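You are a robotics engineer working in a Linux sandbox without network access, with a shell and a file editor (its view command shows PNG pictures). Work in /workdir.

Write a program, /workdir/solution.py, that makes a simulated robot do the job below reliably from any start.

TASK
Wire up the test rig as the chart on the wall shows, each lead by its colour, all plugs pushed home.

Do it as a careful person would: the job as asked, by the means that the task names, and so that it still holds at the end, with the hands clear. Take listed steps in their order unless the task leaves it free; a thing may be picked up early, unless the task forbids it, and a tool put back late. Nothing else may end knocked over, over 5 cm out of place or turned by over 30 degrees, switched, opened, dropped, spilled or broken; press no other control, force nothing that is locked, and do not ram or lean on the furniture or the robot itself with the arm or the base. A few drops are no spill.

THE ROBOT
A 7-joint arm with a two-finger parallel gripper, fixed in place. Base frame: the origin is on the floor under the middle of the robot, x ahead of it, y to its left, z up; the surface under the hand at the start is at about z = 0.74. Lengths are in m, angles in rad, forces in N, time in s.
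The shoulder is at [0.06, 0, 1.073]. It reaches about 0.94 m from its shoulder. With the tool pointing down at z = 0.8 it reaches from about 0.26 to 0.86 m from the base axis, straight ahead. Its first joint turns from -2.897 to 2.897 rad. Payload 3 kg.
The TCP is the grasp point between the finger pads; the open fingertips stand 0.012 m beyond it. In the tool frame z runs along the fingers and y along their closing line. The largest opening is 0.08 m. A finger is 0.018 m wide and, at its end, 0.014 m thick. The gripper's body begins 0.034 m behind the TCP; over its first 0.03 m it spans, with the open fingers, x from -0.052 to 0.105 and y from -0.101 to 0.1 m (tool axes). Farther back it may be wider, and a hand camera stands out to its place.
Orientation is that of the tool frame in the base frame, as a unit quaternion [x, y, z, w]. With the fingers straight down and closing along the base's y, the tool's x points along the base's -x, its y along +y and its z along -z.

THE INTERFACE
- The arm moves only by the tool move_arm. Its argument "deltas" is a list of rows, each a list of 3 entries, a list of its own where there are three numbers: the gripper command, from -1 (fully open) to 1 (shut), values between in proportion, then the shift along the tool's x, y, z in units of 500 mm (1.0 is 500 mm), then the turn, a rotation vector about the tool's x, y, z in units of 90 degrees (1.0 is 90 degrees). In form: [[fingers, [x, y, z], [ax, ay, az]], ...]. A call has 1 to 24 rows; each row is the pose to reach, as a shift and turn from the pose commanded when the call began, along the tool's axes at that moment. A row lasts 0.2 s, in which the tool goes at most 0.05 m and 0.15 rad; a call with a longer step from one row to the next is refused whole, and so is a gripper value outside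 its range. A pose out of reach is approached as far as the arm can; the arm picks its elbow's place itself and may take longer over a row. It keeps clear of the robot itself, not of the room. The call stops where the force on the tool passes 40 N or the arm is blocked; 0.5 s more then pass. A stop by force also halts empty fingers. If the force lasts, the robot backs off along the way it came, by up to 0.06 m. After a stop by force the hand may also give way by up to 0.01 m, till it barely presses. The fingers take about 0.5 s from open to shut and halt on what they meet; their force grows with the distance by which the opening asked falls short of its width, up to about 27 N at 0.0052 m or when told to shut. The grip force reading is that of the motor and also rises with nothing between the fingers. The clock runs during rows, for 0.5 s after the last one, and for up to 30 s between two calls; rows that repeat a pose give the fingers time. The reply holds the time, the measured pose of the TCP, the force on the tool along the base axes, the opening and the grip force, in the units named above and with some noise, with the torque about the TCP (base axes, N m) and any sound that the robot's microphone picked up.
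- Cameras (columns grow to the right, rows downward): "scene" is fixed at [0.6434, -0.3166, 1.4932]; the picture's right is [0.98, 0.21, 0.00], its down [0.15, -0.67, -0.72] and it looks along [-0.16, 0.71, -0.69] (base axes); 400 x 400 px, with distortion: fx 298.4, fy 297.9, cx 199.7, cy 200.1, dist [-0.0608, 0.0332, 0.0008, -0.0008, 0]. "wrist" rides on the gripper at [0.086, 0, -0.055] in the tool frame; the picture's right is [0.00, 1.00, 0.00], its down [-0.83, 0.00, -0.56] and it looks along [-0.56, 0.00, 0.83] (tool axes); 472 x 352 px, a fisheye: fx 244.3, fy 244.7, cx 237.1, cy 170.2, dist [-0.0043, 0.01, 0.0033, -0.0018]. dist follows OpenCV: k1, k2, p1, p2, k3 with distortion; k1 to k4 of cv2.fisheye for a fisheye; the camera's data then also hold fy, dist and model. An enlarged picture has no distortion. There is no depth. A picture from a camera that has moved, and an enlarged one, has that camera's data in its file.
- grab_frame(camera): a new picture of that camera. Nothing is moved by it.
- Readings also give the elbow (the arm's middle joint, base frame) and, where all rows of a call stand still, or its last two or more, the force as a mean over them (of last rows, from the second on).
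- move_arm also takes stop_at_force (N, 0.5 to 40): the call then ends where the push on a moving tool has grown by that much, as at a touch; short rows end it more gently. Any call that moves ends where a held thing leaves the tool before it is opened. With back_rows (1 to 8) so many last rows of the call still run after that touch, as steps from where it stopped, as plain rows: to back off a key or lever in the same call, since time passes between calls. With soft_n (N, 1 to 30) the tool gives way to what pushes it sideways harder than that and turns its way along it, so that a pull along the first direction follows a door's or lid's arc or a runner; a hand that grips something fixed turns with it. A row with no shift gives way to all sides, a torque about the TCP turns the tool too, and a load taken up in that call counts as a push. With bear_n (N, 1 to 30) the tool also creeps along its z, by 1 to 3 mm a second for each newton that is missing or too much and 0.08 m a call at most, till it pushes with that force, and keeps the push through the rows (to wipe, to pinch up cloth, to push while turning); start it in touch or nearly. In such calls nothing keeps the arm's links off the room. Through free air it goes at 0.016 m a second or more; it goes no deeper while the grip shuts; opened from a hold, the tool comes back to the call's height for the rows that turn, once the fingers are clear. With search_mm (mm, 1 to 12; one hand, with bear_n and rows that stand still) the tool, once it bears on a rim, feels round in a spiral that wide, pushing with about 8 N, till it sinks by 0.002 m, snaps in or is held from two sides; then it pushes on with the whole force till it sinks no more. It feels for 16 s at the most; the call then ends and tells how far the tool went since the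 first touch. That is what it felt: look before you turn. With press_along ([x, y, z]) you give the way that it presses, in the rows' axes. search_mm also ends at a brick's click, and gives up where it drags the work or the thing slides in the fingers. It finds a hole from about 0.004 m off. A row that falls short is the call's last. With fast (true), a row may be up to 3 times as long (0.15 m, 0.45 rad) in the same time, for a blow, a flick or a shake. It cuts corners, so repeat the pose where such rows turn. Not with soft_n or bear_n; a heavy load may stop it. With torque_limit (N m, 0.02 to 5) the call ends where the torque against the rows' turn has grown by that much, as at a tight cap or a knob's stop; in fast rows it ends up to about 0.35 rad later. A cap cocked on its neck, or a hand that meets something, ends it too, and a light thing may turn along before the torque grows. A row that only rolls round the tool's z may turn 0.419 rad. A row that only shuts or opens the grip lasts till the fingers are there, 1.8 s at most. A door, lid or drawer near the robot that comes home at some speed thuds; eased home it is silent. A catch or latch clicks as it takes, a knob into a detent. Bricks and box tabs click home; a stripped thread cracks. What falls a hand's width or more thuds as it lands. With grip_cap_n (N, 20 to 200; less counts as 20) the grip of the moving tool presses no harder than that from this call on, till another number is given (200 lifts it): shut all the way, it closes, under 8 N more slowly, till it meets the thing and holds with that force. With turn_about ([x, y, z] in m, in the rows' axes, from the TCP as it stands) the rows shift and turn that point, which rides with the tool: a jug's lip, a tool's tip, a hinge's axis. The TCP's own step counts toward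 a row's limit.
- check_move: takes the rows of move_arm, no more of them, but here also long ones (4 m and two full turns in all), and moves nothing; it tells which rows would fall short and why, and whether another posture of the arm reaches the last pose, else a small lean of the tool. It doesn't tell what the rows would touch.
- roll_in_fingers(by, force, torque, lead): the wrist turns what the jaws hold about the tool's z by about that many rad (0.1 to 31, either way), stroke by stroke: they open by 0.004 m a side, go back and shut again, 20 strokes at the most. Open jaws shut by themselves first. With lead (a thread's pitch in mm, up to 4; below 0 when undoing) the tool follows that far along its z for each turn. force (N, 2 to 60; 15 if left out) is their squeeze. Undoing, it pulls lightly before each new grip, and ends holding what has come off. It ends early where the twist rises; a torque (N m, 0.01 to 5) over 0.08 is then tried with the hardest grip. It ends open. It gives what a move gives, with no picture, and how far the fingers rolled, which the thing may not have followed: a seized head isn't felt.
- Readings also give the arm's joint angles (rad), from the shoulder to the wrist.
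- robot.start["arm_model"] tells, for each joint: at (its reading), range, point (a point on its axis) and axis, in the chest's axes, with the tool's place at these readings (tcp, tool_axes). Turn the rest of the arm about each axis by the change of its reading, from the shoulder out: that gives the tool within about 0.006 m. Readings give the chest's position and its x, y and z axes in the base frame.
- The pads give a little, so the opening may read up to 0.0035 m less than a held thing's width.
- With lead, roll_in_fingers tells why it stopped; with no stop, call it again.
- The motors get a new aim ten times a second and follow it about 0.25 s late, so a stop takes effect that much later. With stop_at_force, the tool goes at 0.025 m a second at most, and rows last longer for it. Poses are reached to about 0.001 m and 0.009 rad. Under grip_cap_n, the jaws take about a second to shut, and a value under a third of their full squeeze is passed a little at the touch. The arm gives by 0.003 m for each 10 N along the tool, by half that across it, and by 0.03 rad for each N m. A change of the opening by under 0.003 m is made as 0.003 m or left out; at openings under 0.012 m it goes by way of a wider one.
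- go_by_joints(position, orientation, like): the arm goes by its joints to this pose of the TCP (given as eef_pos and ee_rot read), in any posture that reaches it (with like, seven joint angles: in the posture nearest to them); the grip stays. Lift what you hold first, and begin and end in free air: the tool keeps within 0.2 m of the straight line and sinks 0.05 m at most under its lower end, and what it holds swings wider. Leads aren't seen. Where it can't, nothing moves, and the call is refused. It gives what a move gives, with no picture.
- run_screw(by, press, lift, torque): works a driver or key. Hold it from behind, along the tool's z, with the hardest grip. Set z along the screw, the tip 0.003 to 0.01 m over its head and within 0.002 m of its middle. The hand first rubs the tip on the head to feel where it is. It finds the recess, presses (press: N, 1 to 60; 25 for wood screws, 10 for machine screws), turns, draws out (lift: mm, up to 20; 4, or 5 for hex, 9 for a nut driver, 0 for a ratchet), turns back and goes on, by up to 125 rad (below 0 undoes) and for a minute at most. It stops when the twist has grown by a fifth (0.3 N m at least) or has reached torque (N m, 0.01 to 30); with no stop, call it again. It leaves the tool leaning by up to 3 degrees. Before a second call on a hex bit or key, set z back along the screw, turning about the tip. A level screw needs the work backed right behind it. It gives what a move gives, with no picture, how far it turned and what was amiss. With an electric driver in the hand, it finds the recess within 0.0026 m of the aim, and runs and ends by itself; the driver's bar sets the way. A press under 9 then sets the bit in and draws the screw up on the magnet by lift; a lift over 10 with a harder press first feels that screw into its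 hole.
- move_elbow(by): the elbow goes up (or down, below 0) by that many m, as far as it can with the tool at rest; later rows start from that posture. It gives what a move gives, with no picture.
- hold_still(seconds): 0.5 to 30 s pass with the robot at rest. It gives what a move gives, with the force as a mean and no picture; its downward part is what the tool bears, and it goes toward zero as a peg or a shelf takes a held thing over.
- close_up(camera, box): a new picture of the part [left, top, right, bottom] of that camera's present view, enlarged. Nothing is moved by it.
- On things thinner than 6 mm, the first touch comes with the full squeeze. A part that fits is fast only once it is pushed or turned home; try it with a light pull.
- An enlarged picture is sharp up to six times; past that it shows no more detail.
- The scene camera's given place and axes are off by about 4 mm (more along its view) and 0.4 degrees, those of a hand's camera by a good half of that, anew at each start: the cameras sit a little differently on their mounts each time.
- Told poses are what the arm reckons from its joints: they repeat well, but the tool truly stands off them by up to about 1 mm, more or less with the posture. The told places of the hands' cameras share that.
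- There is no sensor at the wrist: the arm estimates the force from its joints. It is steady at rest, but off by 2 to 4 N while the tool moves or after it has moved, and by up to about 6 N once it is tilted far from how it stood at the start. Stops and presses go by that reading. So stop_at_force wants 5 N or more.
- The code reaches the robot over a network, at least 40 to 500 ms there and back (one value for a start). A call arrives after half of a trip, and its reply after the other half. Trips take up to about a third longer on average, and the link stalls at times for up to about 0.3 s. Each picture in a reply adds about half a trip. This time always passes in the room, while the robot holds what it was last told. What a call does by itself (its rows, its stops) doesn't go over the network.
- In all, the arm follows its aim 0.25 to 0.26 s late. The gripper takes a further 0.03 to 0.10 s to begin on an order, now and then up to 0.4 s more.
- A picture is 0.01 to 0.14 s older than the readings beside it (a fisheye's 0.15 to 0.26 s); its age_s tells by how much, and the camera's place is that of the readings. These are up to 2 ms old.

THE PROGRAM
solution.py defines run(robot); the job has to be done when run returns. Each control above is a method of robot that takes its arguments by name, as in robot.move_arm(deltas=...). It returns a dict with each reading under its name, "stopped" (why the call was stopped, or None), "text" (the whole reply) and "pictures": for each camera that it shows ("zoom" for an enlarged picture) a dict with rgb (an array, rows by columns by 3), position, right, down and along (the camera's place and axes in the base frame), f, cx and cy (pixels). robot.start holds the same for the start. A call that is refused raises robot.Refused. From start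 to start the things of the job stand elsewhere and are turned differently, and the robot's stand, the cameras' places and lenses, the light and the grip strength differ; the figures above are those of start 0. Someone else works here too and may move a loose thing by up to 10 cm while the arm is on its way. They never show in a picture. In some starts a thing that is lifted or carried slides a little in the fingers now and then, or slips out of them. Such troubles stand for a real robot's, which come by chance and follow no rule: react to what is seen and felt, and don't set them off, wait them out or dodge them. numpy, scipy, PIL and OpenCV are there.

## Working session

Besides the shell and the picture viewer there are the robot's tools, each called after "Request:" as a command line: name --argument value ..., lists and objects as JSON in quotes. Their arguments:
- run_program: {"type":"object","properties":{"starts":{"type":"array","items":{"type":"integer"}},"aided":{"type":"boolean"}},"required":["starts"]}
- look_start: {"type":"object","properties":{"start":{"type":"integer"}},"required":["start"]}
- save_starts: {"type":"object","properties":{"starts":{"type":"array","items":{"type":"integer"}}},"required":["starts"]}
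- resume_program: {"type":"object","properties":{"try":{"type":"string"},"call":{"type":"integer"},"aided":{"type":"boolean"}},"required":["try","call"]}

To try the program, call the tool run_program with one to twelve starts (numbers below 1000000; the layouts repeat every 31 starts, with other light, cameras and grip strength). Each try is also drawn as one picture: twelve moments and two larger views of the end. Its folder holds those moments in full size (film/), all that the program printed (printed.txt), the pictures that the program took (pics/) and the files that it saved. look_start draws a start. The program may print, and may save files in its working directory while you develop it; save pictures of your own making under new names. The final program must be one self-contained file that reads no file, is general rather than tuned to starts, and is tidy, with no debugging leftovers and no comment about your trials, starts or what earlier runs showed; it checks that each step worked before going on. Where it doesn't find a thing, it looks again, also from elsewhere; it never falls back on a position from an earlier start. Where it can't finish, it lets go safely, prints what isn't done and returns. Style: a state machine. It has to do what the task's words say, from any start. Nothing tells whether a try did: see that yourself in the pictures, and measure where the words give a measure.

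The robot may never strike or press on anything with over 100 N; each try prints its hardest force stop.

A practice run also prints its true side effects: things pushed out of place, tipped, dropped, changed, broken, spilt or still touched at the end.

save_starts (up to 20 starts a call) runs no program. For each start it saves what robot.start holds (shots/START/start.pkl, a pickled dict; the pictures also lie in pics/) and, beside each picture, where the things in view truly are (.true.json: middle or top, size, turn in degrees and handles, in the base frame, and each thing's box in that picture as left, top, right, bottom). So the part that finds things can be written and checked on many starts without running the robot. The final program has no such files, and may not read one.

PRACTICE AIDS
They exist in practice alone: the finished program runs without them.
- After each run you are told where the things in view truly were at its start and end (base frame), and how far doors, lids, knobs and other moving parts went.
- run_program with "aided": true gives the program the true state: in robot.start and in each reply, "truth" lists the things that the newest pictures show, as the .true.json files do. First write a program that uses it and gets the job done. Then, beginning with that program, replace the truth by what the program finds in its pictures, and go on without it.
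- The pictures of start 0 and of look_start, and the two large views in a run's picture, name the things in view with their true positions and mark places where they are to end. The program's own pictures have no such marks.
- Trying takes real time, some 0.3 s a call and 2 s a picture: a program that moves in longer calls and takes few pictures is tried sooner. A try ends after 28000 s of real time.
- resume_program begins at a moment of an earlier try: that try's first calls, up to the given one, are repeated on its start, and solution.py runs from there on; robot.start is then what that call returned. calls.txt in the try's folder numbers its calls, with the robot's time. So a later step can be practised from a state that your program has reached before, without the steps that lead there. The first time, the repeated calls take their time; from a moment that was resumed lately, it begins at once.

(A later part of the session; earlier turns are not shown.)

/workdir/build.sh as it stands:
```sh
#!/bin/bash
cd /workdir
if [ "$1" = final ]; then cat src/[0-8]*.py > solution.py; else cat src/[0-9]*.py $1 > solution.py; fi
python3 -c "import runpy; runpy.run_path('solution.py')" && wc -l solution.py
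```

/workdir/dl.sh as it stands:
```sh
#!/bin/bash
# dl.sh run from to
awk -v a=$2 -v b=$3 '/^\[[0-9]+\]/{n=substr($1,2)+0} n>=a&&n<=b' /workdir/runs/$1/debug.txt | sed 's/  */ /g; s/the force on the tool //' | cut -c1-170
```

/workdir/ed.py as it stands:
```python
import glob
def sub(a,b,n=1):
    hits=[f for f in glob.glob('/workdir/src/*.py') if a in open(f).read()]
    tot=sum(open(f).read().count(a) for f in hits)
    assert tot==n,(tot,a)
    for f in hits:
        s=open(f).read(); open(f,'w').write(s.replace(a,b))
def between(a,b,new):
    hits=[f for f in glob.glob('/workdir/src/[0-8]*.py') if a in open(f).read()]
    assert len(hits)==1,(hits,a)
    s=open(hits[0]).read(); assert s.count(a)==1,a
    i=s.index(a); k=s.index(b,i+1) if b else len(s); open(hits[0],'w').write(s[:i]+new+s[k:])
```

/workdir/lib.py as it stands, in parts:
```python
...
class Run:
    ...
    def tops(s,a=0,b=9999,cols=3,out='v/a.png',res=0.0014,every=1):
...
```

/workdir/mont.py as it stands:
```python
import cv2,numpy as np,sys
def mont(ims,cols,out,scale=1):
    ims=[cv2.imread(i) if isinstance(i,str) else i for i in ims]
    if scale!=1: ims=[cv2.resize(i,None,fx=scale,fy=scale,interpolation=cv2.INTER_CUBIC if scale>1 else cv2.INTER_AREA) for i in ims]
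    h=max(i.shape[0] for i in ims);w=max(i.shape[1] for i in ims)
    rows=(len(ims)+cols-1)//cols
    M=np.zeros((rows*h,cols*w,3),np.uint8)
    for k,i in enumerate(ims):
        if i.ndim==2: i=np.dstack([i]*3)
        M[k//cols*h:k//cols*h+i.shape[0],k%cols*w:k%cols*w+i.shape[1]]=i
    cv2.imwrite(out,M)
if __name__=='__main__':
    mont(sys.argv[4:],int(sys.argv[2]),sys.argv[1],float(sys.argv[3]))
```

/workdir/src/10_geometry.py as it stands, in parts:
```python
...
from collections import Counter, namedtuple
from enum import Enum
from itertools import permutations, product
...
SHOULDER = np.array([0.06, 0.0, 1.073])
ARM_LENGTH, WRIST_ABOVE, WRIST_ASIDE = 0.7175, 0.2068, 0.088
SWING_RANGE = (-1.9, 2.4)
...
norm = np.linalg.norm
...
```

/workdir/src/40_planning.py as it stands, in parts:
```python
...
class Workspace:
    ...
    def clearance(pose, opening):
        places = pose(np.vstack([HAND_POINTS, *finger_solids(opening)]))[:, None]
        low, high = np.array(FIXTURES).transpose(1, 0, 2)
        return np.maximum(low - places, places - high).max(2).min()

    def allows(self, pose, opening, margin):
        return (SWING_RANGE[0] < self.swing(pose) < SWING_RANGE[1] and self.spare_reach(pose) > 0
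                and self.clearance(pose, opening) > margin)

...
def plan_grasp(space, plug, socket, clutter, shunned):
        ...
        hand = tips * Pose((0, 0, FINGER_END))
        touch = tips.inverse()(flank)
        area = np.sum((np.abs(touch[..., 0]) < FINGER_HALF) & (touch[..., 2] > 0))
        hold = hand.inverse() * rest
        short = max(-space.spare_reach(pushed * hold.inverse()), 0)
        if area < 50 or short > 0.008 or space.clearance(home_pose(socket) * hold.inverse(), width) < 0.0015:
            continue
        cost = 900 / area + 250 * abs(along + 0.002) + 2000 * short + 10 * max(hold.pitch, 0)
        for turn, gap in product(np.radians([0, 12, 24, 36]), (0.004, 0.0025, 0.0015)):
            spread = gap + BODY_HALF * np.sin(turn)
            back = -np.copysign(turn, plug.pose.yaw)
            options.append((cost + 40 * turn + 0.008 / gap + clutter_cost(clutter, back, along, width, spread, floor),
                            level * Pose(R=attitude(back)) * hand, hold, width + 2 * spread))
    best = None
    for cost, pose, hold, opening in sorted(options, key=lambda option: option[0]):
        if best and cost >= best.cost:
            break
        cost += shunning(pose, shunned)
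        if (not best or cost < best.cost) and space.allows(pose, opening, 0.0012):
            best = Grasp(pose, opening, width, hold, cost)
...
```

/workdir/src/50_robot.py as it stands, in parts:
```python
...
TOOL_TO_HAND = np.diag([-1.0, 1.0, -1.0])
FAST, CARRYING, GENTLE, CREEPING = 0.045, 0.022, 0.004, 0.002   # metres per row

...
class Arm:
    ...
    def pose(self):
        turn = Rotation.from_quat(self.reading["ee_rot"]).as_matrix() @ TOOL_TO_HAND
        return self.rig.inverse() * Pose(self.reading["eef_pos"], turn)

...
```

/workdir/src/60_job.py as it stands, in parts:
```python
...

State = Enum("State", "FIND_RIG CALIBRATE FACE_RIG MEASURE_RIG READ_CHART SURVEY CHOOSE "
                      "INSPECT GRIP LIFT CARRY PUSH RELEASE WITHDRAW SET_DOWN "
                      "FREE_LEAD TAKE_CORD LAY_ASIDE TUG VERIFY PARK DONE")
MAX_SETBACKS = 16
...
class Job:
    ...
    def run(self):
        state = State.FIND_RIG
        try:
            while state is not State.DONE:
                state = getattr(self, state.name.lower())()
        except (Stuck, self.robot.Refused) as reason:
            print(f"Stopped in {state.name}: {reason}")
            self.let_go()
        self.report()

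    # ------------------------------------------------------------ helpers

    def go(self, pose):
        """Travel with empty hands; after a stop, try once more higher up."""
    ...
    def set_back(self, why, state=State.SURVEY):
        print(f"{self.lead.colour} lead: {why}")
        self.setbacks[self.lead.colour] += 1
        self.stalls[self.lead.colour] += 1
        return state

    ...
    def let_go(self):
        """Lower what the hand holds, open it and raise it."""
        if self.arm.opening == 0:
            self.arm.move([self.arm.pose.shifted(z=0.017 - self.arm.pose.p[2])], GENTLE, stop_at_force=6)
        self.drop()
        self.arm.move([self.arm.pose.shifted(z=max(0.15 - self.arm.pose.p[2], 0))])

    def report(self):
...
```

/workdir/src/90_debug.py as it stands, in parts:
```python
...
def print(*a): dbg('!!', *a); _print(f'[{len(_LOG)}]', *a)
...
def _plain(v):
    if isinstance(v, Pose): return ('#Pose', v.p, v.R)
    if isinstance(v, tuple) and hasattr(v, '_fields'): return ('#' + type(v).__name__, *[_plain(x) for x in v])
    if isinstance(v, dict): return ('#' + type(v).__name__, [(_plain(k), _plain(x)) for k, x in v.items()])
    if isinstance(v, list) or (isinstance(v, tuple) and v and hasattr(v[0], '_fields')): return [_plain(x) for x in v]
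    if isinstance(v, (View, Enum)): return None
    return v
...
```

View /workdir/v/a.png

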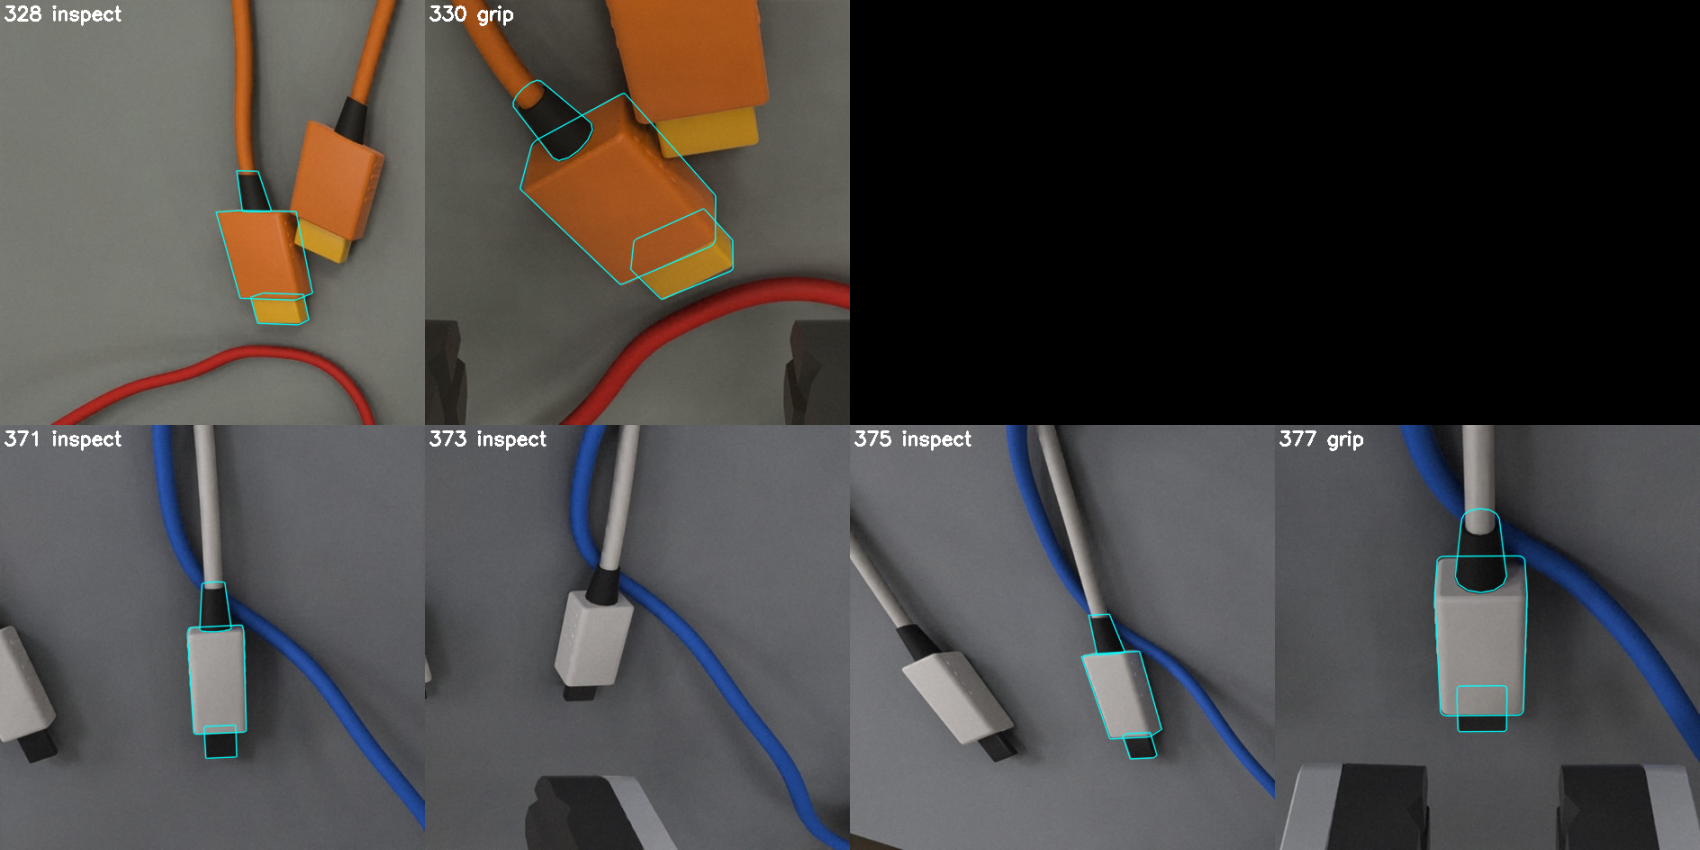

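```bash
cd /workdir && python3 - <<'E'
from ed import *
sub('(0.004, 0.0025, 0.0015)):','(0.004, 0.003, 0.002)):')
sub('40 * turn + 0.008 / gap +','50 * turn + (0.0055 / gap) ** 2 +')
sub('FAST, CARRYING, GENTLE, CREEPING = 0.045, 0.022, 0.004, 0.002','FAST, CARRYING, GENTLE, CREEPING = 0.045, 0.022, 0.003, 0.002')
between('''        state = State.FIND_RIG
        try:''','        self.report()','''        state = State.FIND_RIG
        while state is not State.DONE:
            try:
                state = getattr(self, state.name.lower())()
            except (Stuck, self.robot.Refused) as reason:
                self.let_go()
                if State.INSPECT <= state <= State.TUG:
                    state = self.set_back(reason)
                else:
                    print(f"Stopped in {state.name}: {reason}")
                    state = State.DONE
''')
sub('from enum import Enum','from enum import IntEnum')
sub('''State = Enum("State", "FIND_RIG CALIBRATE FACE_RIG MEASURE_RIG READ_CHART SURVEY CHOOSE "
                      "INSPECT GRIP LIFT CARRY PUSH RELEASE WITHDRAW SET_DOWN "
                      "FREE_LEAD''','''State = IntEnum("State", "FIND_RIG CALIBRATE FACE_RIG MEASURE_RIG READ_CHART SURVEY CHOOSE "
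                         "INSPECT GRIP LIFT CARRY PUSH RELEASE WITHDRAW SET_DOWN "
                         "FREE_LEAD''')
sub('(View, Enum)','(View, IntEnum)')
sub('''                and self.clearance(pose, opening) > margin)''','''                and norm((pose.p - self.shoulder)[:2]) > NEAREST and self.clearance(pose, opening) > margin)''')
sub('ARM_LENGTH, WRIST_ABOVE, WRIST_ASIDE = 0.7175, 0.2068, 0.088','ARM_LENGTH, NEAREST, WRIST_ABOVE, WRIST_ASIDE = 0.7175, 0.21, 0.2068, 0.088')
E
./build.sh
```

```text
1643 solution.py
```

Request:
run_program --starts '[17,18,19,20,21,22,23,24,25,26,27,28]'

```text
start 17: the program ran to its end; ended at 615 s after 499 calls; force stops 0; side effects: none; picture: runs/019_start17/film.png
truly, at the start (base frame, m): green lead middle [0.218, 0.504, 0.742]; green plug middle [0.247, 0.607, 0.745], turned -29.0 degrees; green plug middle [0.292, 0.582, 0.745], turned -30.0 degrees; purple lead middle [0.328, 0.403, 0.742]; purple plug middle [0.37, 0.502, 0.745], turned -37.0 degrees; purple plug middle [0.411, 0.471, 0.745], turned -37.0 degrees; orange lead middle [0.457, 0.385, 0.742]; orange plug middle [0.547, 0.441, 0.745], turned -72.0 degrees; orange plug middle [0.563, 0.393, 0.745], turned -70.0 degrees; red lead middle [0.422, 0.313, 0.744]; red plug middle [0.502, 0.391, 0.746], turned -55.0 degrees; red plug middle [0.523, 0.334, 0.745], turned -61.0 degrees; yellow lead middle [0.51, 0.282, 0.742]; yellow plug middle [0.6, 0.339, 0.745], turned -72.0 degrees; yellow plug middle [0.616, 0.29, 0.745], turned -72.0 degrees; blue lead middle [0.573, 0.073, 0.742]
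truly, at the end (base frame, m): green lead middle [0.387, 0.48, 0.753]; green plug middle [0.408, 0.599, 0.763], turned -45.0 degrees; green plug middle [0.507, 0.5, 0.763], turned -45.0 degrees; purple lead middle [0.283, 0.578, 0.752]; purple plug middle [0.335, 0.673, 0.763], turned -45.0 degrees; purple plug middle [0.38, 0.628, 0.763], turned -45.0 degrees; orange lead middle [0.542, 0.325, 0.753]; orange plug middle [0.563, 0.443, 0.763], turned -45.0 degrees; orange plug middle [0.66, 0.347, 0.763], turned -45.0 degrees; red lead middle [0.425, 0.439, 0.751]; red plug middle [0.457, 0.55, 0.763], turned -45.0 degrees; red plug middle [0.535, 0.472, 0.763], turned -45.0 degrees; yellow lead middle [0.578, 0.286, 0.751]; yellow plug middle [0.612, 0.395, 0.763], turned -45.0 degrees; yellow plug middle [0.688, 0.319, 0.763], turned -45.0 degrees; blue lead middle [0.729, 0.135, 0.753]
[112] green lead: the fingers didn't get the cord alone
[499] All plugs are home.
t=615 real=872 cpu=57 calls=499

start 18: the program ran to its end; ended at 644 s after 465 calls; force stops 0; side effects: none; picture: runs/019_start18/film.png
truly, at the start (base frame, m): green lead middle [0.256, 0.565, 0.742]; green plug middle [0.322, 0.649, 0.745], turned -52.0 degrees; green plug middle [0.354, 0.608, 0.745], turned -52.0 degrees; purple lead middle [0.362, 0.361, 0.745]; purple plug middle [0.392, 0.464, 0.746], turned -30.0 degrees; purple plug middle [0.437, 0.437, 0.745], turned -31.0 degrees; orange lead middle [0.394, 0.446, 0.742]; orange plug middle [0.438, 0.543, 0.745], turned -39.0 degrees; orange plug middle [0.479, 0.51, 0.745], turned -39.0 degrees; red lead middle [0.427, 0.324, 0.742]; red plug middle [0.507, 0.394, 0.745], turned -63.0 degrees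; red plug middle [0.531, 0.347, 0.745], turned -63.0 degrees; yellow lead middle [0.546, 0.25, 0.742]; yellow plug middle [0.621, 0.327, 0.745], turned -59.0 degrees; yellow plug middle [0.648, 0.282, 0.745], turned -59.0 degrees; blue lead middle [0.694, 0.132, 0.742]
truly, at the end (base frame, m): green lead middle [0.387, 0.48, 0.751]; green plug middle [0.408, 0.599, 0.763], turned -45.0 degrees; green plug middle [0.507, 0.5, 0.763], turned -45.0 degrees; purple lead middle [0.286, 0.576, 0.752]; purple plug middle [0.335, 0.673, 0.763], turned -45.0 degrees; purple plug middle [0.38, 0.628, 0.763], turned -45.0 degrees; orange lead middle [0.541, 0.326, 0.752]; orange plug middle [0.563, 0.443, 0.763], turned -45.0 degrees; orange plug middle [0.66, 0.347, 0.763], turned -45.0 degrees; red lead middle [0.424, 0.44, 0.752]; red plug middle [0.457, 0.55, 0.763], turned -45.0 degrees; red plug middle [0.535, 0.471, 0.763], turned -45.0 degrees; yellow lead middle [0.579, 0.284, 0.751]; yellow plug middle [0.611, 0.394, 0.763], turned -44.0 degrees; yellow plug middle [0.688, 0.319, 0.763], turned -45.0 degrees; blue lead middle [0.728, 0.136, 0.751]
[465] All plugs are home.
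t=644 real=873 cpu=51 calls=465

start 19: the program ran to its end; ended at 762 s after 511 calls; force stops 0; side effects: none; picture: runs/019_start19/film.png
truly, at the start (base frame, m): green lead middle [0.278, 0.468, 0.743]; green plug middle [0.309, 0.57, 0.745], turned -36.0 degrees; green plug middle [0.362, 0.54, 0.746], turned -32.0 degrees; purple lead middle [0.286, 0.272, 0.742]; purple plug middle [0.31, 0.376, 0.745], turned -27.0 degrees; purple plug middle [0.356, 0.353, 0.745], turned -27.0 degrees; orange lead middle [0.315, 0.449, 0.743]; orange plug middle [0.401, 0.513, 0.745], turned -70.0 degrees; orange plug middle [0.42, 0.464, 0.745], turned -64.0 degrees; red lead middle [0.412, 0.226, 0.742]; red plug middle [0.421, 0.332, 0.745], turned -19.0 degrees; red plug middle [0.471, 0.315, 0.745], turned -19.0 degrees; yellow lead middle [0.481, 0.253, 0.742]; yellow plug middle [0.523, 0.355, 0.745], turned -58.0 degrees; yellow plug middle [0.551, 0.311, 0.745], turned -58.0 degrees; blue lead middle [0.648, 0.123, 0.743]
truly, at the end (base frame, m): green lead middle [0.353, 0.444, 0.751]; green plug middle [0.373, 0.564, 0.763], turned -45.0 degrees; green plug middle [0.472, 0.465, 0.763], turned -46.0 degrees; purple lead middle [0.251, 0.54, 0.751]; purple plug middle [0.3, 0.638, 0.763], turned -45.0 degrees; purple plug middle [0.345, 0.592, 0.763], turned -45.0 degrees; orange lead middle [0.503, 0.294, 0.752]; orange plug middle [0.528, 0.408, 0.763], turned -45.0 degrees; orange plug middle [0.624, 0.312, 0.763], turned -46.0 degrees; red lead middle [0.391, 0.403, 0.752]; red plug middle [0.422, 0.514, 0.763], turned -45.0 degrees; red plug middle [0.5, 0.436, 0.763], turned -45.0 degrees; yellow lead middle [0.564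, 0.237, 0.751]; yellow plug middle [0.576, 0.359, 0.763], turned -45.0 degrees; yellow plug middle [0.653, 0.283, 0.763], turned -45.0 degrees; blue lead middle [0.693, 0.101, 0.751]
[152] orange lead: the fingers didn't get the plug alone
[171] orange lead: the fingers didn't get the plug alone
[511] All plugs are home.
t=762 real=1070 cpu=61 calls=511

start 20: the program ran to its end; ended at 716 s after 450 calls; force stops 0; side effects: none; picture: runs/019_start20/film.png
truly, at the start (base frame, m): green lead middle [0.274, 0.554, 0.742]; green plug middle [0.276, 0.661, 0.745], turned -16.0 degrees; green plug middle [0.327, 0.648, 0.745], turned -15.0 degrees; purple lead middle [0.257, 0.484, 0.744]; purple plug middle [0.348, 0.541, 0.746], turned -72.0 degrees; purple plug middle [0.366, 0.489, 0.745], turned -75.0 degrees; orange lead middle [0.452, 0.38, 0.742]; orange plug middle [0.511, 0.47, 0.745], turned -48.0 degrees; orange plug middle [0.546, 0.431, 0.745], turned -48.0 degrees; red lead middle [0.421, 0.255, 0.742]; red plug middle [0.48, 0.344, 0.745], turned -47.0 degrees; red plug middle [0.515, 0.306, 0.745], turned -47.0 degrees; yellow lead middle [0.616, 0.209, 0.742]; yellow plug middle [0.669, 0.302, 0.745], turned -44.0 degrees; yellow plug middle [0.706, 0.266, 0.745], turned -44.0 degrees; blue lead middle [0.678, 0.14, 0.742]
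truly, at the end (base frame, m): green lead middle [0.388, 0.48, 0.752]; green plug middle [0.409, 0.599, 0.763], turned -45.0 degrees; green plug middle [0.507, 0.5, 0.763], turned -45.0 degrees; purple lead middle [0.286, 0.576, 0.752]; purple plug middle [0.335, 0.673, 0.763], turned -45.0 degrees; purple plug middle [0.38, 0.628, 0.763], turned -45.0 degrees; orange lead middle [0.542, 0.325, 0.753]; orange plug middle [0.563, 0.443, 0.763], turned -45.0 degrees; orange plug middle [0.66, 0.347, 0.763], turned -45.0 degrees; red lead middle [0.424, 0.44, 0.752]; red plug middle [0.457, 0.55, 0.763], turned -45.0 degrees; red plug middle [0.535, 0.472, 0.763], turned -45.0 degrees; yellow lead middle [0.578, 0.285, 0.751]; yellow plug middle [0.611, 0.394, 0.763], turned -44.0 degrees; yellow plug middle [0.688, 0.319, 0.763], turned -45.0 degrees; blue lead middle [0.717, 0.153, 0.752]
[450] All plugs are home.
t=716 real=901 cpu=51 calls=450

start 21: the program ran to its end; ended at 728 s after 483 calls; force stops 0; side effects: none; picture: runs/019_start21/film.png
truly, at the start (base frame, m): green lead middle [0.245, 0.341, 0.742]; green plug middle [0.287, 0.44, 0.745], turned -37.0 degrees; green plug middle [0.33, 0.408, 0.746], turned -38.0 degrees; purple lead middle [0.322, 0.392, 0.757]; purple plug middle [0.338, 0.483, 0.745], turned -14.0 degrees; purple plug middle [0.388, 0.47, 0.745], turned -14.0 degrees; orange lead middle [0.501, 0.328, 0.742]; orange plug middle [0.573, 0.407, 0.745], turned -57.0 degrees; orange plug middle [0.602, 0.364, 0.745], turned -57.0 degrees; red lead middle [0.398, 0.263, 0.743]; red plug middle [0.453, 0.354, 0.745], turned -45.0 degrees; red plug middle [0.49, 0.317, 0.746], turned -45.0 degrees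; yellow lead middle [0.477, 0.219, 0.742]; yellow plug middle [0.54, 0.305, 0.745], turned -51.0 degrees; yellow plug middle [0.573, 0.265, 0.745], turned -51.0 degrees; blue lead middle [0.644, 0.088, 0.746]
truly, at the end (base frame, m): green lead middle [0.423, 0.445, 0.752]; green plug middle [0.444, 0.564, 0.763], turned -45.0 degrees; green plug middle [0.543, 0.465, 0.763], turned -45.0 degrees; purple lead middle [0.314, 0.562, 0.766]; purple plug middle [0.37, 0.638, 0.763], turned -45.0 degrees; purple plug middle [0.415, 0.592, 0.763], turned -45.0 degrees; orange lead middle [0.577, 0.29, 0.751]; orange plug middle [0.599, 0.408, 0.763], turned -45.0 degrees; orange plug middle [0.695, 0.312, 0.763], turned -45.0 degrees; red lead middle [0.459, 0.405, 0.752]; red plug middle [0.493, 0.514, 0.763], turned -45.0 degrees; red plug middle [0.57, 0.436, 0.763], turned -45.0 degrees; yellow lead middle [0.614, 0.25, 0.752]; yellow plug middle [0.647, 0.36, 0.763], turned -45.0 degrees; yellow plug middle [0.723, 0.283, 0.763], turned -45.0 degrees; blue lead middle [0.797, 0.138, 0.796]
[483] All plugs are home.
t=727 real=1044 cpu=55 calls=483

start 22: the program ran to its end; ended at 836 s after 506 calls; force stops 0; side effects: none; picture: runs/019_start22/film.png
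truly, at the start (base frame, m): green lead middle [0.284, 0.513, 0.742]; green plug middle [0.295, 0.62, 0.745], turned -20.0 degrees; green plug middle [0.344, 0.602, 0.745], turned -20.0 degrees; purple lead middle [0.356, 0.358, 0.743]; purple plug middle [0.369, 0.465, 0.745], turned -20.0 degrees; purple plug middle [0.413, 0.447, 0.746], turned -18.0 degrees; orange lead middle [0.412, 0.362, 0.743]; orange plug middle [0.476, 0.447, 0.745], turned -51.0 degrees; orange plug middle [0.509, 0.407, 0.745], turned -52.0 degrees; red lead middle [0.469, 0.378, 0.744]; red plug middle [0.555, 0.432, 0.745], turned -69.0 degrees; red plug middle [0.574, 0.384, 0.745], turned -68.0 degrees; yellow lead middle [0.516, 0.18, 0.742]; yellow plug middle [0.574, 0.27, 0.745], turned -47.0 degrees; yellow plug middle [0.61, 0.232, 0.745], turned -47.0 degrees; blue lead middle [0.552, 0.079, 0.742]
truly, at the end (base frame, m): green lead middle [0.423, 0.445, 0.751]; green plug middle [0.444, 0.564, 0.763], turned -45.0 degrees; green plug middle [0.543, 0.465, 0.763], turned -45.0 degrees; purple lead middle [0.336, 0.531, 0.752]; purple plug middle [0.37, 0.637, 0.763], turned -44.0 degrees; purple plug middle [0.416, 0.592, 0.763], turned -45.0 degrees; orange lead middle [0.573, 0.295, 0.752]; orange plug middle [0.599, 0.408, 0.763], turned -45.0 degrees; orange plug middle [0.695, 0.312, 0.763], turned -45.0 degrees; red lead middle [0.456, 0.412, 0.752]; red plug middle [0.493, 0.514, 0.763], turned -45.0 degrees; red plug middle [0.571, 0.436, 0.763], turned -45.0 degrees; yellow lead middle [0.614, 0.25, 0.751]; yellow plug middle [0.647, 0.36, 0.763], turned -45.0 degrees; yellow plug middle [0.723, 0.283, 0.763], turned -45.0 degrees; blue lead middle [0.764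, 0.1, 0.752]
[506] All plugs are home.
t=835 real=1147 cpu=59 calls=506

start 23: the program ran to its end; ended at 1028 s after 722 calls; force stops 0; side effects: none; picture: runs/019_start23/film.png
truly, at the start (base frame, m): green lead middle [0.118, 0.394, 0.742]; green plug middle [0.148, 0.499, 0.746], turned -28.0 degrees; green plug middle [0.195, 0.47, 0.745], turned -32.0 degrees; purple lead middle [0.137, 0.485, 0.742]; purple plug middle [0.213, 0.56, 0.745], turned -59.0 degrees; purple plug middle [0.24, 0.516, 0.745], turned -59.0 degrees; orange lead middle [0.298, 0.452, 0.742]; orange plug middle [0.375, 0.527, 0.745], turned -60.0 degrees; orange plug middle [0.401, 0.481, 0.745], turned -60.0 degrees; red lead middle [0.373, 0.299, 0.744]; red plug middle [0.388, 0.408, 0.745], turned -20.0 degrees; red plug middle [0.414, 0.388, 0.746], turned -6.0 degrees; yellow lead middle [0.448, 0.3, 0.744]; yellow plug middle [0.52, 0.377, 0.745], turned -59.0 degrees; yellow plug middle [0.55, 0.335, 0.745], turned -58.0 degrees; blue lead middle [0.516, 0.206, 0.742]
truly, at the end (base frame, m): green lead middle [0.282, 0.515, 0.752]; green plug middle [0.302, 0.635, 0.763], turned -45.0 degrees; green plug middle [0.401, 0.536, 0.763], turned -45.0 degrees; purple lead middle [0.178, 0.613, 0.752]; purple plug middle [0.229, 0.708, 0.763], turned -45.0 degrees; purple plug middle [0.274, 0.663, 0.763], turned -45.0 degrees; orange lead middle [0.435, 0.361, 0.752]; orange plug middle [0.457, 0.479, 0.763], turned -45.0 degrees; orange plug middle [0.554, 0.382, 0.763], turned -45.0 degrees; red lead middle [0.362, 0.46, 0.75]; red plug middle [0.351, 0.585, 0.763], turned -44.0 degrees; red plug middle [0.429, 0.506, 0.763], turned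 -41.0 degrees; yellow lead middle [0.471, 0.389, 0.755]; yellow plug middle [0.506, 0.43, 0.763], turned -45.0 degrees; yellow plug middle [0.582, 0.354, 0.763], turned -47.0 degrees; blue lead middle [0.623, 0.171, 0.752]
[119] green lead: the fingers didn't get the cord alone
[369] green lead: the fingers didn't get the cord alone
[383] green lead: the fingers didn't get the cord alone
[394] green lead: the fingers didn't get the cord alone
[406] green lead: the fingers didn't get the cord alone
[420] green lead: the fingers didn't get the cord alone
[561] yellow lead: a plug has come out
[590] yellow lead: the plug didn't come up in good order
[611] yellow lead: the plug didn't come up in good order
[722] All plugs are home.
t=1028 real=1413 cpu=71 calls=722

start 24: the program ran to its end; ended at 850 s after 598 calls; force stops 0; side effects: none; picture: runs/019_start24/film.png
truly, at the start (base frame, m): green lead middle [0.277, 0.479, 0.742]; green plug middle [0.318, 0.578, 0.745], turned -37.0 degrees; green plug middle [0.36, 0.547, 0.745], turned -37.0 degrees; purple lead middle [0.318, 0.417, 0.742]; purple plug middle [0.383, 0.502, 0.745], turned -52.0 degrees; purple plug middle [0.415, 0.461, 0.745], turned -52.0 degrees; orange lead middle [0.437, 0.275, 0.742]; orange plug middle [0.445, 0.382, 0.745], turned -19.0 degrees; orange plug middle [0.494, 0.365, 0.745], turned -19.0 degrees; red lead middle [0.56, 0.244, 0.744]; red plug middle [0.57, 0.353, 0.745], turned -17.0 degrees; red plug middle [0.612, 0.332, 0.745], turned -14.0 degrees; yellow lead middle [0.606, 0.196, 0.743]; yellow plug middle [0.664, 0.276, 0.746], turned -55.0 degrees; yellow plug middle [0.703, 0.252, 0.745], turned -50.0 degrees; blue lead middle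 [0.639, 0.122, 0.743]
truly, at the end (base frame, m): green lead middle [0.423, 0.444, 0.751]; green plug middle [0.444, 0.564, 0.763], turned -44.0 degrees; green plug middle [0.543, 0.465, 0.763], turned -45.0 degrees; purple lead middle [0.319, 0.543, 0.752]; purple plug middle [0.37, 0.638, 0.763], turned -45.0 degrees; purple plug middle [0.416, 0.592, 0.763], turned -45.0 degrees; orange lead middle [0.577, 0.29, 0.752]; orange plug middle [0.599, 0.408, 0.763], turned -45.0 degrees; orange plug middle [0.695, 0.312, 0.763], turned -45.0 degrees; red lead middle [0.47, 0.397, 0.752]; red plug middle [0.493, 0.514, 0.763], turned -44.0 degrees; red plug middle [0.571, 0.436, 0.763], turned -45.0 degrees; yellow lead middle [0.611, 0.254, 0.752]; yellow plug middle [0.647, 0.36, 0.763], turned -45.0 degrees; yellow plug middle [0.723, 0.283, 0.763], turned -45.0 degrees; blue lead middle [0.788, 0.111, 0.759]
[207] red lead: the fingers can't get at the plug
[230] red lead: the fingers can't get at the plug
[313] yellow lead: the fingers can't get at the plug
[339] yellow lead: the fingers can't get at the plug
[480] white lead: the plug didn't come up in good order
[598] All plugs are home.
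t=849 real=1296 cpu=68 calls=598

start 25: the program ran to its end; ended at 793 s after 489 calls; force stops 0; side effects: none; picture: runs/019_start25/film.png
truly, at the start (base frame, m): green lead middle [0.25, 0.623, 0.742]; green plug middle [0.278, 0.727, 0.745], turned -29.0 degrees; green plug middle [0.323, 0.702, 0.745], turned -29.0 degrees; purple lead middle [0.406, 0.465, 0.742]; purple plug middle [0.455, 0.561, 0.745], turned -41.0 degrees; purple plug middle [0.494, 0.527, 0.745], turned -41.0 degrees; orange lead middle [0.482, 0.402, 0.742]; orange plug middle [0.526, 0.501, 0.745], turned -36.0 degrees; orange plug middle [0.565, 0.467, 0.745], turned -38.0 degrees; red lead middle [0.411, 0.327, 0.744]; red plug middle [0.45, 0.429, 0.745], turned -34.0 degrees; red plug middle [0.488, 0.398, 0.746], turned -31.0 degrees; yellow lead middle [0.505, 0.337, 0.742]; yellow plug middle [0.593, 0.404, 0.745], turned -81.0 degrees; yellow plug middle [0.601, 0.353, 0.745], turned -81.0 degrees; blue lead middle [0.577, 0.176, 0.742]
truly, at the end (base frame, m): green lead middle [0.387, 0.551, 0.751]; green plug middle [0.408, 0.67, 0.763], turned -45.0 degrees; green plug middle [0.507, 0.571, 0.763], turned -45.0 degrees; purple lead middle [0.284, 0.649, 0.751]; purple plug middle [0.335, 0.744, 0.763], turned -45.0 degrees; purple plug middle [0.38, 0.698, 0.763], turned -45.0 degrees; orange lead middle [0.542, 0.396, 0.751]; orange plug middle [0.563, 0.514, 0.763], turned -45.0 degrees; orange plug middle [0.66, 0.418, 0.763], turned -45.0 degrees; red lead middle [0.426, 0.509, 0.752]; red plug middle [0.457, 0.62, 0.763], turned -45.0 degrees; red plug middle [0.535, 0.542, 0.763], turned -45.0 degrees; yellow lead middle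 [0.59, 0.347, 0.752]; yellow plug middle [0.611, 0.466, 0.763], turned -46.0 degrees; yellow plug middle [0.688, 0.389, 0.763], turned -45.0 degrees; blue lead middle [0.729, 0.206, 0.752]
[489] All plugs are home.
t=793 real=989 cpu=58 calls=489

start 26: the program ran to its end; ended at 999 s after 797 calls; force stops 0; side effects: none; picture: runs/019_start26/film.png
truly, at the start (base frame, m): green lead middle [0.2, 0.528, 0.742]; green plug middle [0.287, 0.592, 0.745], turned -67.0 degrees; green plug middle [0.303, 0.552, 0.745], turned -62.0 degrees; purple lead middle [0.282, 0.437, 0.743]; purple plug middle [0.357, 0.513, 0.746], turned -58.0 degrees; purple plug middle [0.385, 0.47, 0.745], turned -59.0 degrees; orange lead middle [0.374, 0.53, 0.742]; orange plug middle [0.47, 0.579, 0.745], turned -77.0 degrees; orange plug middle [0.48, 0.528, 0.745], turned -78.0 degrees; red lead middle [0.505, 0.379, 0.742]; red plug middle [0.522, 0.484, 0.745], turned -23.0 degrees; red plug middle [0.57, 0.463, 0.745], turned -23.0 degrees; yellow lead middle [0.578, 0.314, 0.742]; yellow plug middle [0.662, 0.38, 0.745], turned -66.0 degrees; yellow plug middle [0.683, 0.333, 0.745], turned -66.0 degrees; blue lead middle [0.567, 0.213, 0.742]
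truly, at the end (base frame, m): green lead middle [0.423, 0.515, 0.753]; green plug middle [0.444, 0.635, 0.763], turned -45.0 degrees; green plug middle [0.543, 0.536, 0.763], turned -45.0 degrees; purple lead middle [0.319, 0.614, 0.752]; purple plug middle [0.37, 0.708, 0.763], turned -45.0 degrees; purple plug middle [0.416, 0.663, 0.763], turned -45.0 degrees; orange lead middle [0.577, 0.361, 0.753]; orange plug middle [0.599, 0.479, 0.763], turned -45.0 degrees; orange plug middle [0.695, 0.382, 0.763], turned -45.0 degrees; red lead middle [0.46, 0.475, 0.751]; red plug middle [0.493, 0.585, 0.763], turned -45.0 degrees; red plug middle [0.571, 0.507, 0.763], turned -45.0 degrees; yellow lead middle [0.611, 0.323, 0.753]; yellow plug middle [0.644, 0.43, 0.764], turned -51.0 degrees; yellow plug middle [0.723, 0.354, 0.763], turned -45.0 degrees; blue lead middle [0.763, 0.172, 0.752]
[396] white lead: the fingers can't get at the plug
[478] yellow lead: a plug has come out
[508] yellow lead: the plug didn't come up in good order
[532] yellow lead: the plug didn't come up in good order
[551] yellow lead: the fingers didn't get the cord alone
[565] yellow lead: the fingers didn't get the plug alone
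[584] yellow lead: the plug didn't come up in good order
[603] yellow lead: the fingers didn't get the cord alone
[620] yellow lead: the plug didn't come up in good order
[643] yellow lead: the plug didn't come up in good order
[659] yellow lead: the fingers didn't get the cord alone
[678] yellow lead: the plug didn't come up in good order
[697] yellow lead: the fingers didn't get the plug alone
[708] yellow lead: the fingers didn't get the cord alone
[727] yellow lead: the plug didn't come up in good order
[751] yellow lead: the plug didn't come up in good order
[770] yellow lead: the fingers didn't get the cord alone
[797] Not done: yellow plug into socket 8 from the left.
t=998 real=1305 cpu=86 calls=797

start 27: the program ran to its end; ended at 713 s after 520 calls; force stops 0; side effects: none; picture: runs/019_start27/film.png
truly, at the start (base frame, m): green lead middle [0.274, 0.551, 0.742]; green plug middle [0.318, 0.653, 0.745], turned -36.0 degrees; green plug middle [0.356, 0.615, 0.745], turned -33.0 degrees; purple lead middle [0.31, 0.446, 0.742]; purple plug middle [0.363, 0.534, 0.745], turned -45.0 degrees; purple plug middle [0.403, 0.505, 0.745], turned -47.0 degrees; orange lead middle [0.327, 0.354, 0.744]; orange plug middle [0.392, 0.441, 0.745], turned -51.0 degrees; orange plug middle [0.418, 0.401, 0.745], turned -48.0 degrees; red lead middle [0.397, 0.326, 0.744]; red plug middle [0.485, 0.378, 0.746], turned -78.0 degrees; red plug middle [0.508, 0.331, 0.745], turned -74.0 degrees; yellow lead middle [0.589, 0.253, 0.745]; yellow plug middle [0.646, 0.34, 0.745], turned -49.0 degrees; yellow plug middle [0.68, 0.301, 0.745], turned -49.0 degrees; blue lead middle [0.596, 0.176, 0.742]
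truly, at the end (base frame, m): green lead middle [0.387, 0.48, 0.751]; green plug middle [0.408, 0.599, 0.763], turned -45.0 degrees; green plug middle [0.507, 0.5, 0.762], turned -46.0 degrees; purple lead middle [0.284, 0.578, 0.752]; purple plug middle [0.335, 0.673, 0.763], turned -45.0 degrees; purple plug middle [0.38, 0.628, 0.763], turned -45.0 degrees; orange lead middle [0.539, 0.328, 0.751]; orange plug middle [0.564, 0.443, 0.763], turned -45.0 degrees; orange plug middle [0.66, 0.347, 0.763], turned -45.0 degrees; red lead middle [0.423, 0.442, 0.752]; red plug middle [0.457, 0.549, 0.763], turned -45.0 degrees; red plug middle [0.535, 0.471, 0.763], turned -45.0 degrees; yellow lead middle [0.582, 0.285, 0.753]; yellow plug middle [0.612, 0.395, 0.763], turned -45.0 degrees; yellow plug middle [0.688, 0.319, 0.763], turned -45.0 degrees; blue lead middle [0.729, 0.135, 0.753]
[431] yellow lead: the plug didn't go in
[520] All plugs are home.
t=713 real=1068 cpu=57 calls=520

start 28: the program ran to its end; ended at 703 s after 486 calls; force stops 1, the hardest at 40 N; side effects: none; picture: runs/019_start28/film.png
truly, at the start (base frame, m): green lead middle [0.179, 0.641, 0.742]; green plug middle [0.269, 0.7, 0.745], turned -71.0 degrees; green plug middle [0.286, 0.651, 0.745], turned -71.0 degrees; purple lead middle [0.349, 0.486, 0.742]; purple plug middle [0.411, 0.574, 0.745], turned -50.0 degrees; purple plug middle [0.445, 0.534, 0.745], turned -50.0 degrees; orange lead middle [0.269, 0.552, 0.742]; orange plug middle [0.331, 0.639, 0.745], turned -50.0 degrees; orange plug middle [0.365, 0.599, 0.745], turned -50.0 degrees; red lead middle [0.375, 0.303, 0.742]; red plug middle [0.379, 0.41, 0.745], turned -16.0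 degrees; red plug middle [0.429, 0.395, 0.745], turned -16.0 degrees; yellow lead middle [0.453, 0.297, 0.742]; yellow plug middle [0.5, 0.393, 0.745], turned -40.0 degrees; yellow plug middle [0.539, 0.359, 0.745], turned -40.0 degrees; blue lead middle [0.478, 0.178, 0.742]
truly, at the end (base frame, m): green lead middle [0.317, 0.551, 0.752]; green plug middle [0.338, 0.67, 0.763], turned -45.0 degrees; green plug middle [0.437, 0.571, 0.763], turned -45.0 degrees; purple lead middle [0.213, 0.649, 0.752]; purple plug middle [0.264, 0.744, 0.763], turned -45.0 degrees; purple plug middle [0.309, 0.698, 0.763], turned -45.0 degrees; orange lead middle [0.471, 0.396, 0.752]; orange plug middle [0.493, 0.514, 0.763], turned -45.0 degrees; orange plug middle [0.589, 0.418, 0.763], turned -45.0 degrees; red lead middle [0.355, 0.51, 0.752]; red plug middle [0.387, 0.62, 0.763], turned -45.0 degrees; red plug middle [0.464, 0.542, 0.763], turned -45.0 degrees; yellow lead middle [0.508, 0.356, 0.751]; yellow plug middle [0.541, 0.466, 0.763], turned -45.0 degrees; yellow plug middle [0.617, 0.389, 0.763], turned -45.0 degrees; blue lead middle [0.657, 0.207, 0.753]
[486] All plugs are home.
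t=703 real=946 cpu=57 calls=486
```

```bash
cd /workdir && rm -f v/a.png; python3 -c "
from lib import *
r=Run('019_start26'); r.tops(0,540,3,res=0.0016)
"; ./dl.sh 019_start26 452 510
```

```text
[453] t=601 release
 fit 456 white [ -10.6 -315.4 23. ] [ 0.1 -0.1 -0. ] m=0.88 d [ 1.4 -0.4 0. ] [ 0.1 -0.1 -0. ]
[456] t=603 survey
[456] t=603 verify
 fit 458 purple [-14.2 354.3 23. ] [-0. -0. 0.] m=0.92 d [-2.2 -0.7 -0. ] [-0. -0. 0.]
 fit 460 purple [-13.3 355.3 23. ] [-0.1 0. -0. ] m=0.90 d [-1.3 0.3 -0. ] [-0.1 0. -0. ]
 fit 462 purple [-12.3 290.9 23. ] [ 0. 0. -0.] m=0.66 d [-0.3 -0.1 0. ] [ 0. 0. -0.]
 fit 464 green [-12.9 250.2 23. ] [-0.1 -0. 0. ] m=0.93 d [-0.9 -0.8 -0. ] [-0.1 -0. 0. ]
 fit 466 red [-12.9 180.2 23. ] [0. 0. 0.] m=0.84 d [-0.9 -0.8 -0. ] [0. 0. 0.]
 fit 468 green [-12.2 110.1 23. ] [0. 0. 0.] m=0.75 d [-0.2 -0.9 0. ] [0. 0. 0.]
 fit 470 red [-12.5 70.8 23. ] [-0. -0. 0.] m=0.84 d [-0.5 -0.2 -0. ] [-0. -0. 0.]
 fit 472 orange [-12.6 30.5 23. ] [0. 0. 0.] m=0.83 d [-0.6 -0.5 0. ] [0. 0. 0.]
 fit 474 yellow [-14.3 -38.2 23. ] [ 0.1 0. -0. ] m=0.85 d [-2.3 -1.2 0. ] [ 0.1 0. -0. ]
 fit 476 yellow [-14.5 -37.6 23. ] [-0. 0. -0.] m=0.81 d [-2.5 -0.6 -0. ] [-0. 0. -0.]
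 fit 478 yellow [-14.3 -37.6 23. ] [0.2 0.1 0. ] m=0.85 d [-2.3 -0.6 -0. ] [0.2 0.1 0. ]
!! yellow lead: a plug has come out
 fit 480 orange [ -12.3 -104.7 23. ] [ 0. 0. -0.] m=0.77 d [-0.3 0.3 0. ] [ 0. 0. -0.]
 fit 482 yellow [ -12.5 -145.2 23. ] [0. 0. 0.] m=0.64 d [-0.5 -0.2 -0. ] [0. 0. 0.]
 fit 484 white [ -12.6 -185.7 23. ] [ 0. -0. 0.] m=0.84 d [-0.6 -0.7 -0. ] [ 0. -0. 0.]
 fit 486 blue [ -12.1 -251.1 23. ] [0. 0.1 0. ] m=0.87 d [-0.1 -1.1 0. ] [0. 0.1 0. ]
 fit 488 white [ -12.9 -316. 23. ] [ 0.1 -0.1 0. ] m=0.83 d [-0.9 -1. -0. ] [ 0.1 -0.1 0. ]
 fit 490 blue [ -12.4 -356.2 23. ] [-0. 0. 0.] m=0.86 d [-0.4 -1.2 0. ] [-0. 0. 0.]
[490] t=634 survey
[494] t=637 choose
 -> yellow [ -8.8 -39.7 6.8] [-1.2 -3. 12.3] m=0.50 socket 7 aside None under {'orange'} [('yellow', 0.5)]
[494] t=637 inspect
 plug yellow [-14. -37.5 22.7] [0.4 1.7 0.1] m=0.81
 grasp [-17.3 -37.5 30.1] [0.4 6. 0. ] hold [ 2.5 0. -7.7] [ 0. -4.3 0. ] gap 4.0 cost 7
[500] t=646 grip
 fit 502 yellow [-14.9 -37.8 22.7] [0.4 1.9 0.1] m=0.85 d [-0.8 -0.3 0. ] [-0. 0.1 -0. ]
 hold [ 2.6 0. -7.6] [ 0. -4.3 0. ] w 0.0173
[506] t=655 lift
 mv 507 [-17.5 -37.8 30.1] [0.5 6.2 0.2] F [-1.1 0.5 -1.6] w 0.0173 stopped in row 2: changed by as much as was aske []
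 mv 508 [-17.5 -37.8 30.3] [0.6 6.1 0. ] F [-0.5 0.4 -1.9] w 0.0173 stopped in row 2: changed by as much as was aske []
!! yellow lead: the plug didn't come up in good order
 hold [ 2.6 0. -7.6] [ 0. -4.3 0. ] w 0.0173
[508] t=657 set_down
 mv 509 [-17.5 -37.8 30.3] [0.6 6.1 0. ] F [-0.6 0.4 -1.8] w 0.0173 stopped in row 1: changed by as much as was aske []
 mv 510 [-17.5 -37.8 30.5] [0.6 6.1 0. ] F [-0.1 0.1 -2. ] w 0.0173 stopped in row 1: changed by as much as was aske []
 mv 511 [-17.5 -37.8 30.4] [0.6 6.3 0.1] F [-1.5 0.5 -1.5] w 0.0173 stopped in row 3: changed by as much as was aske []
```

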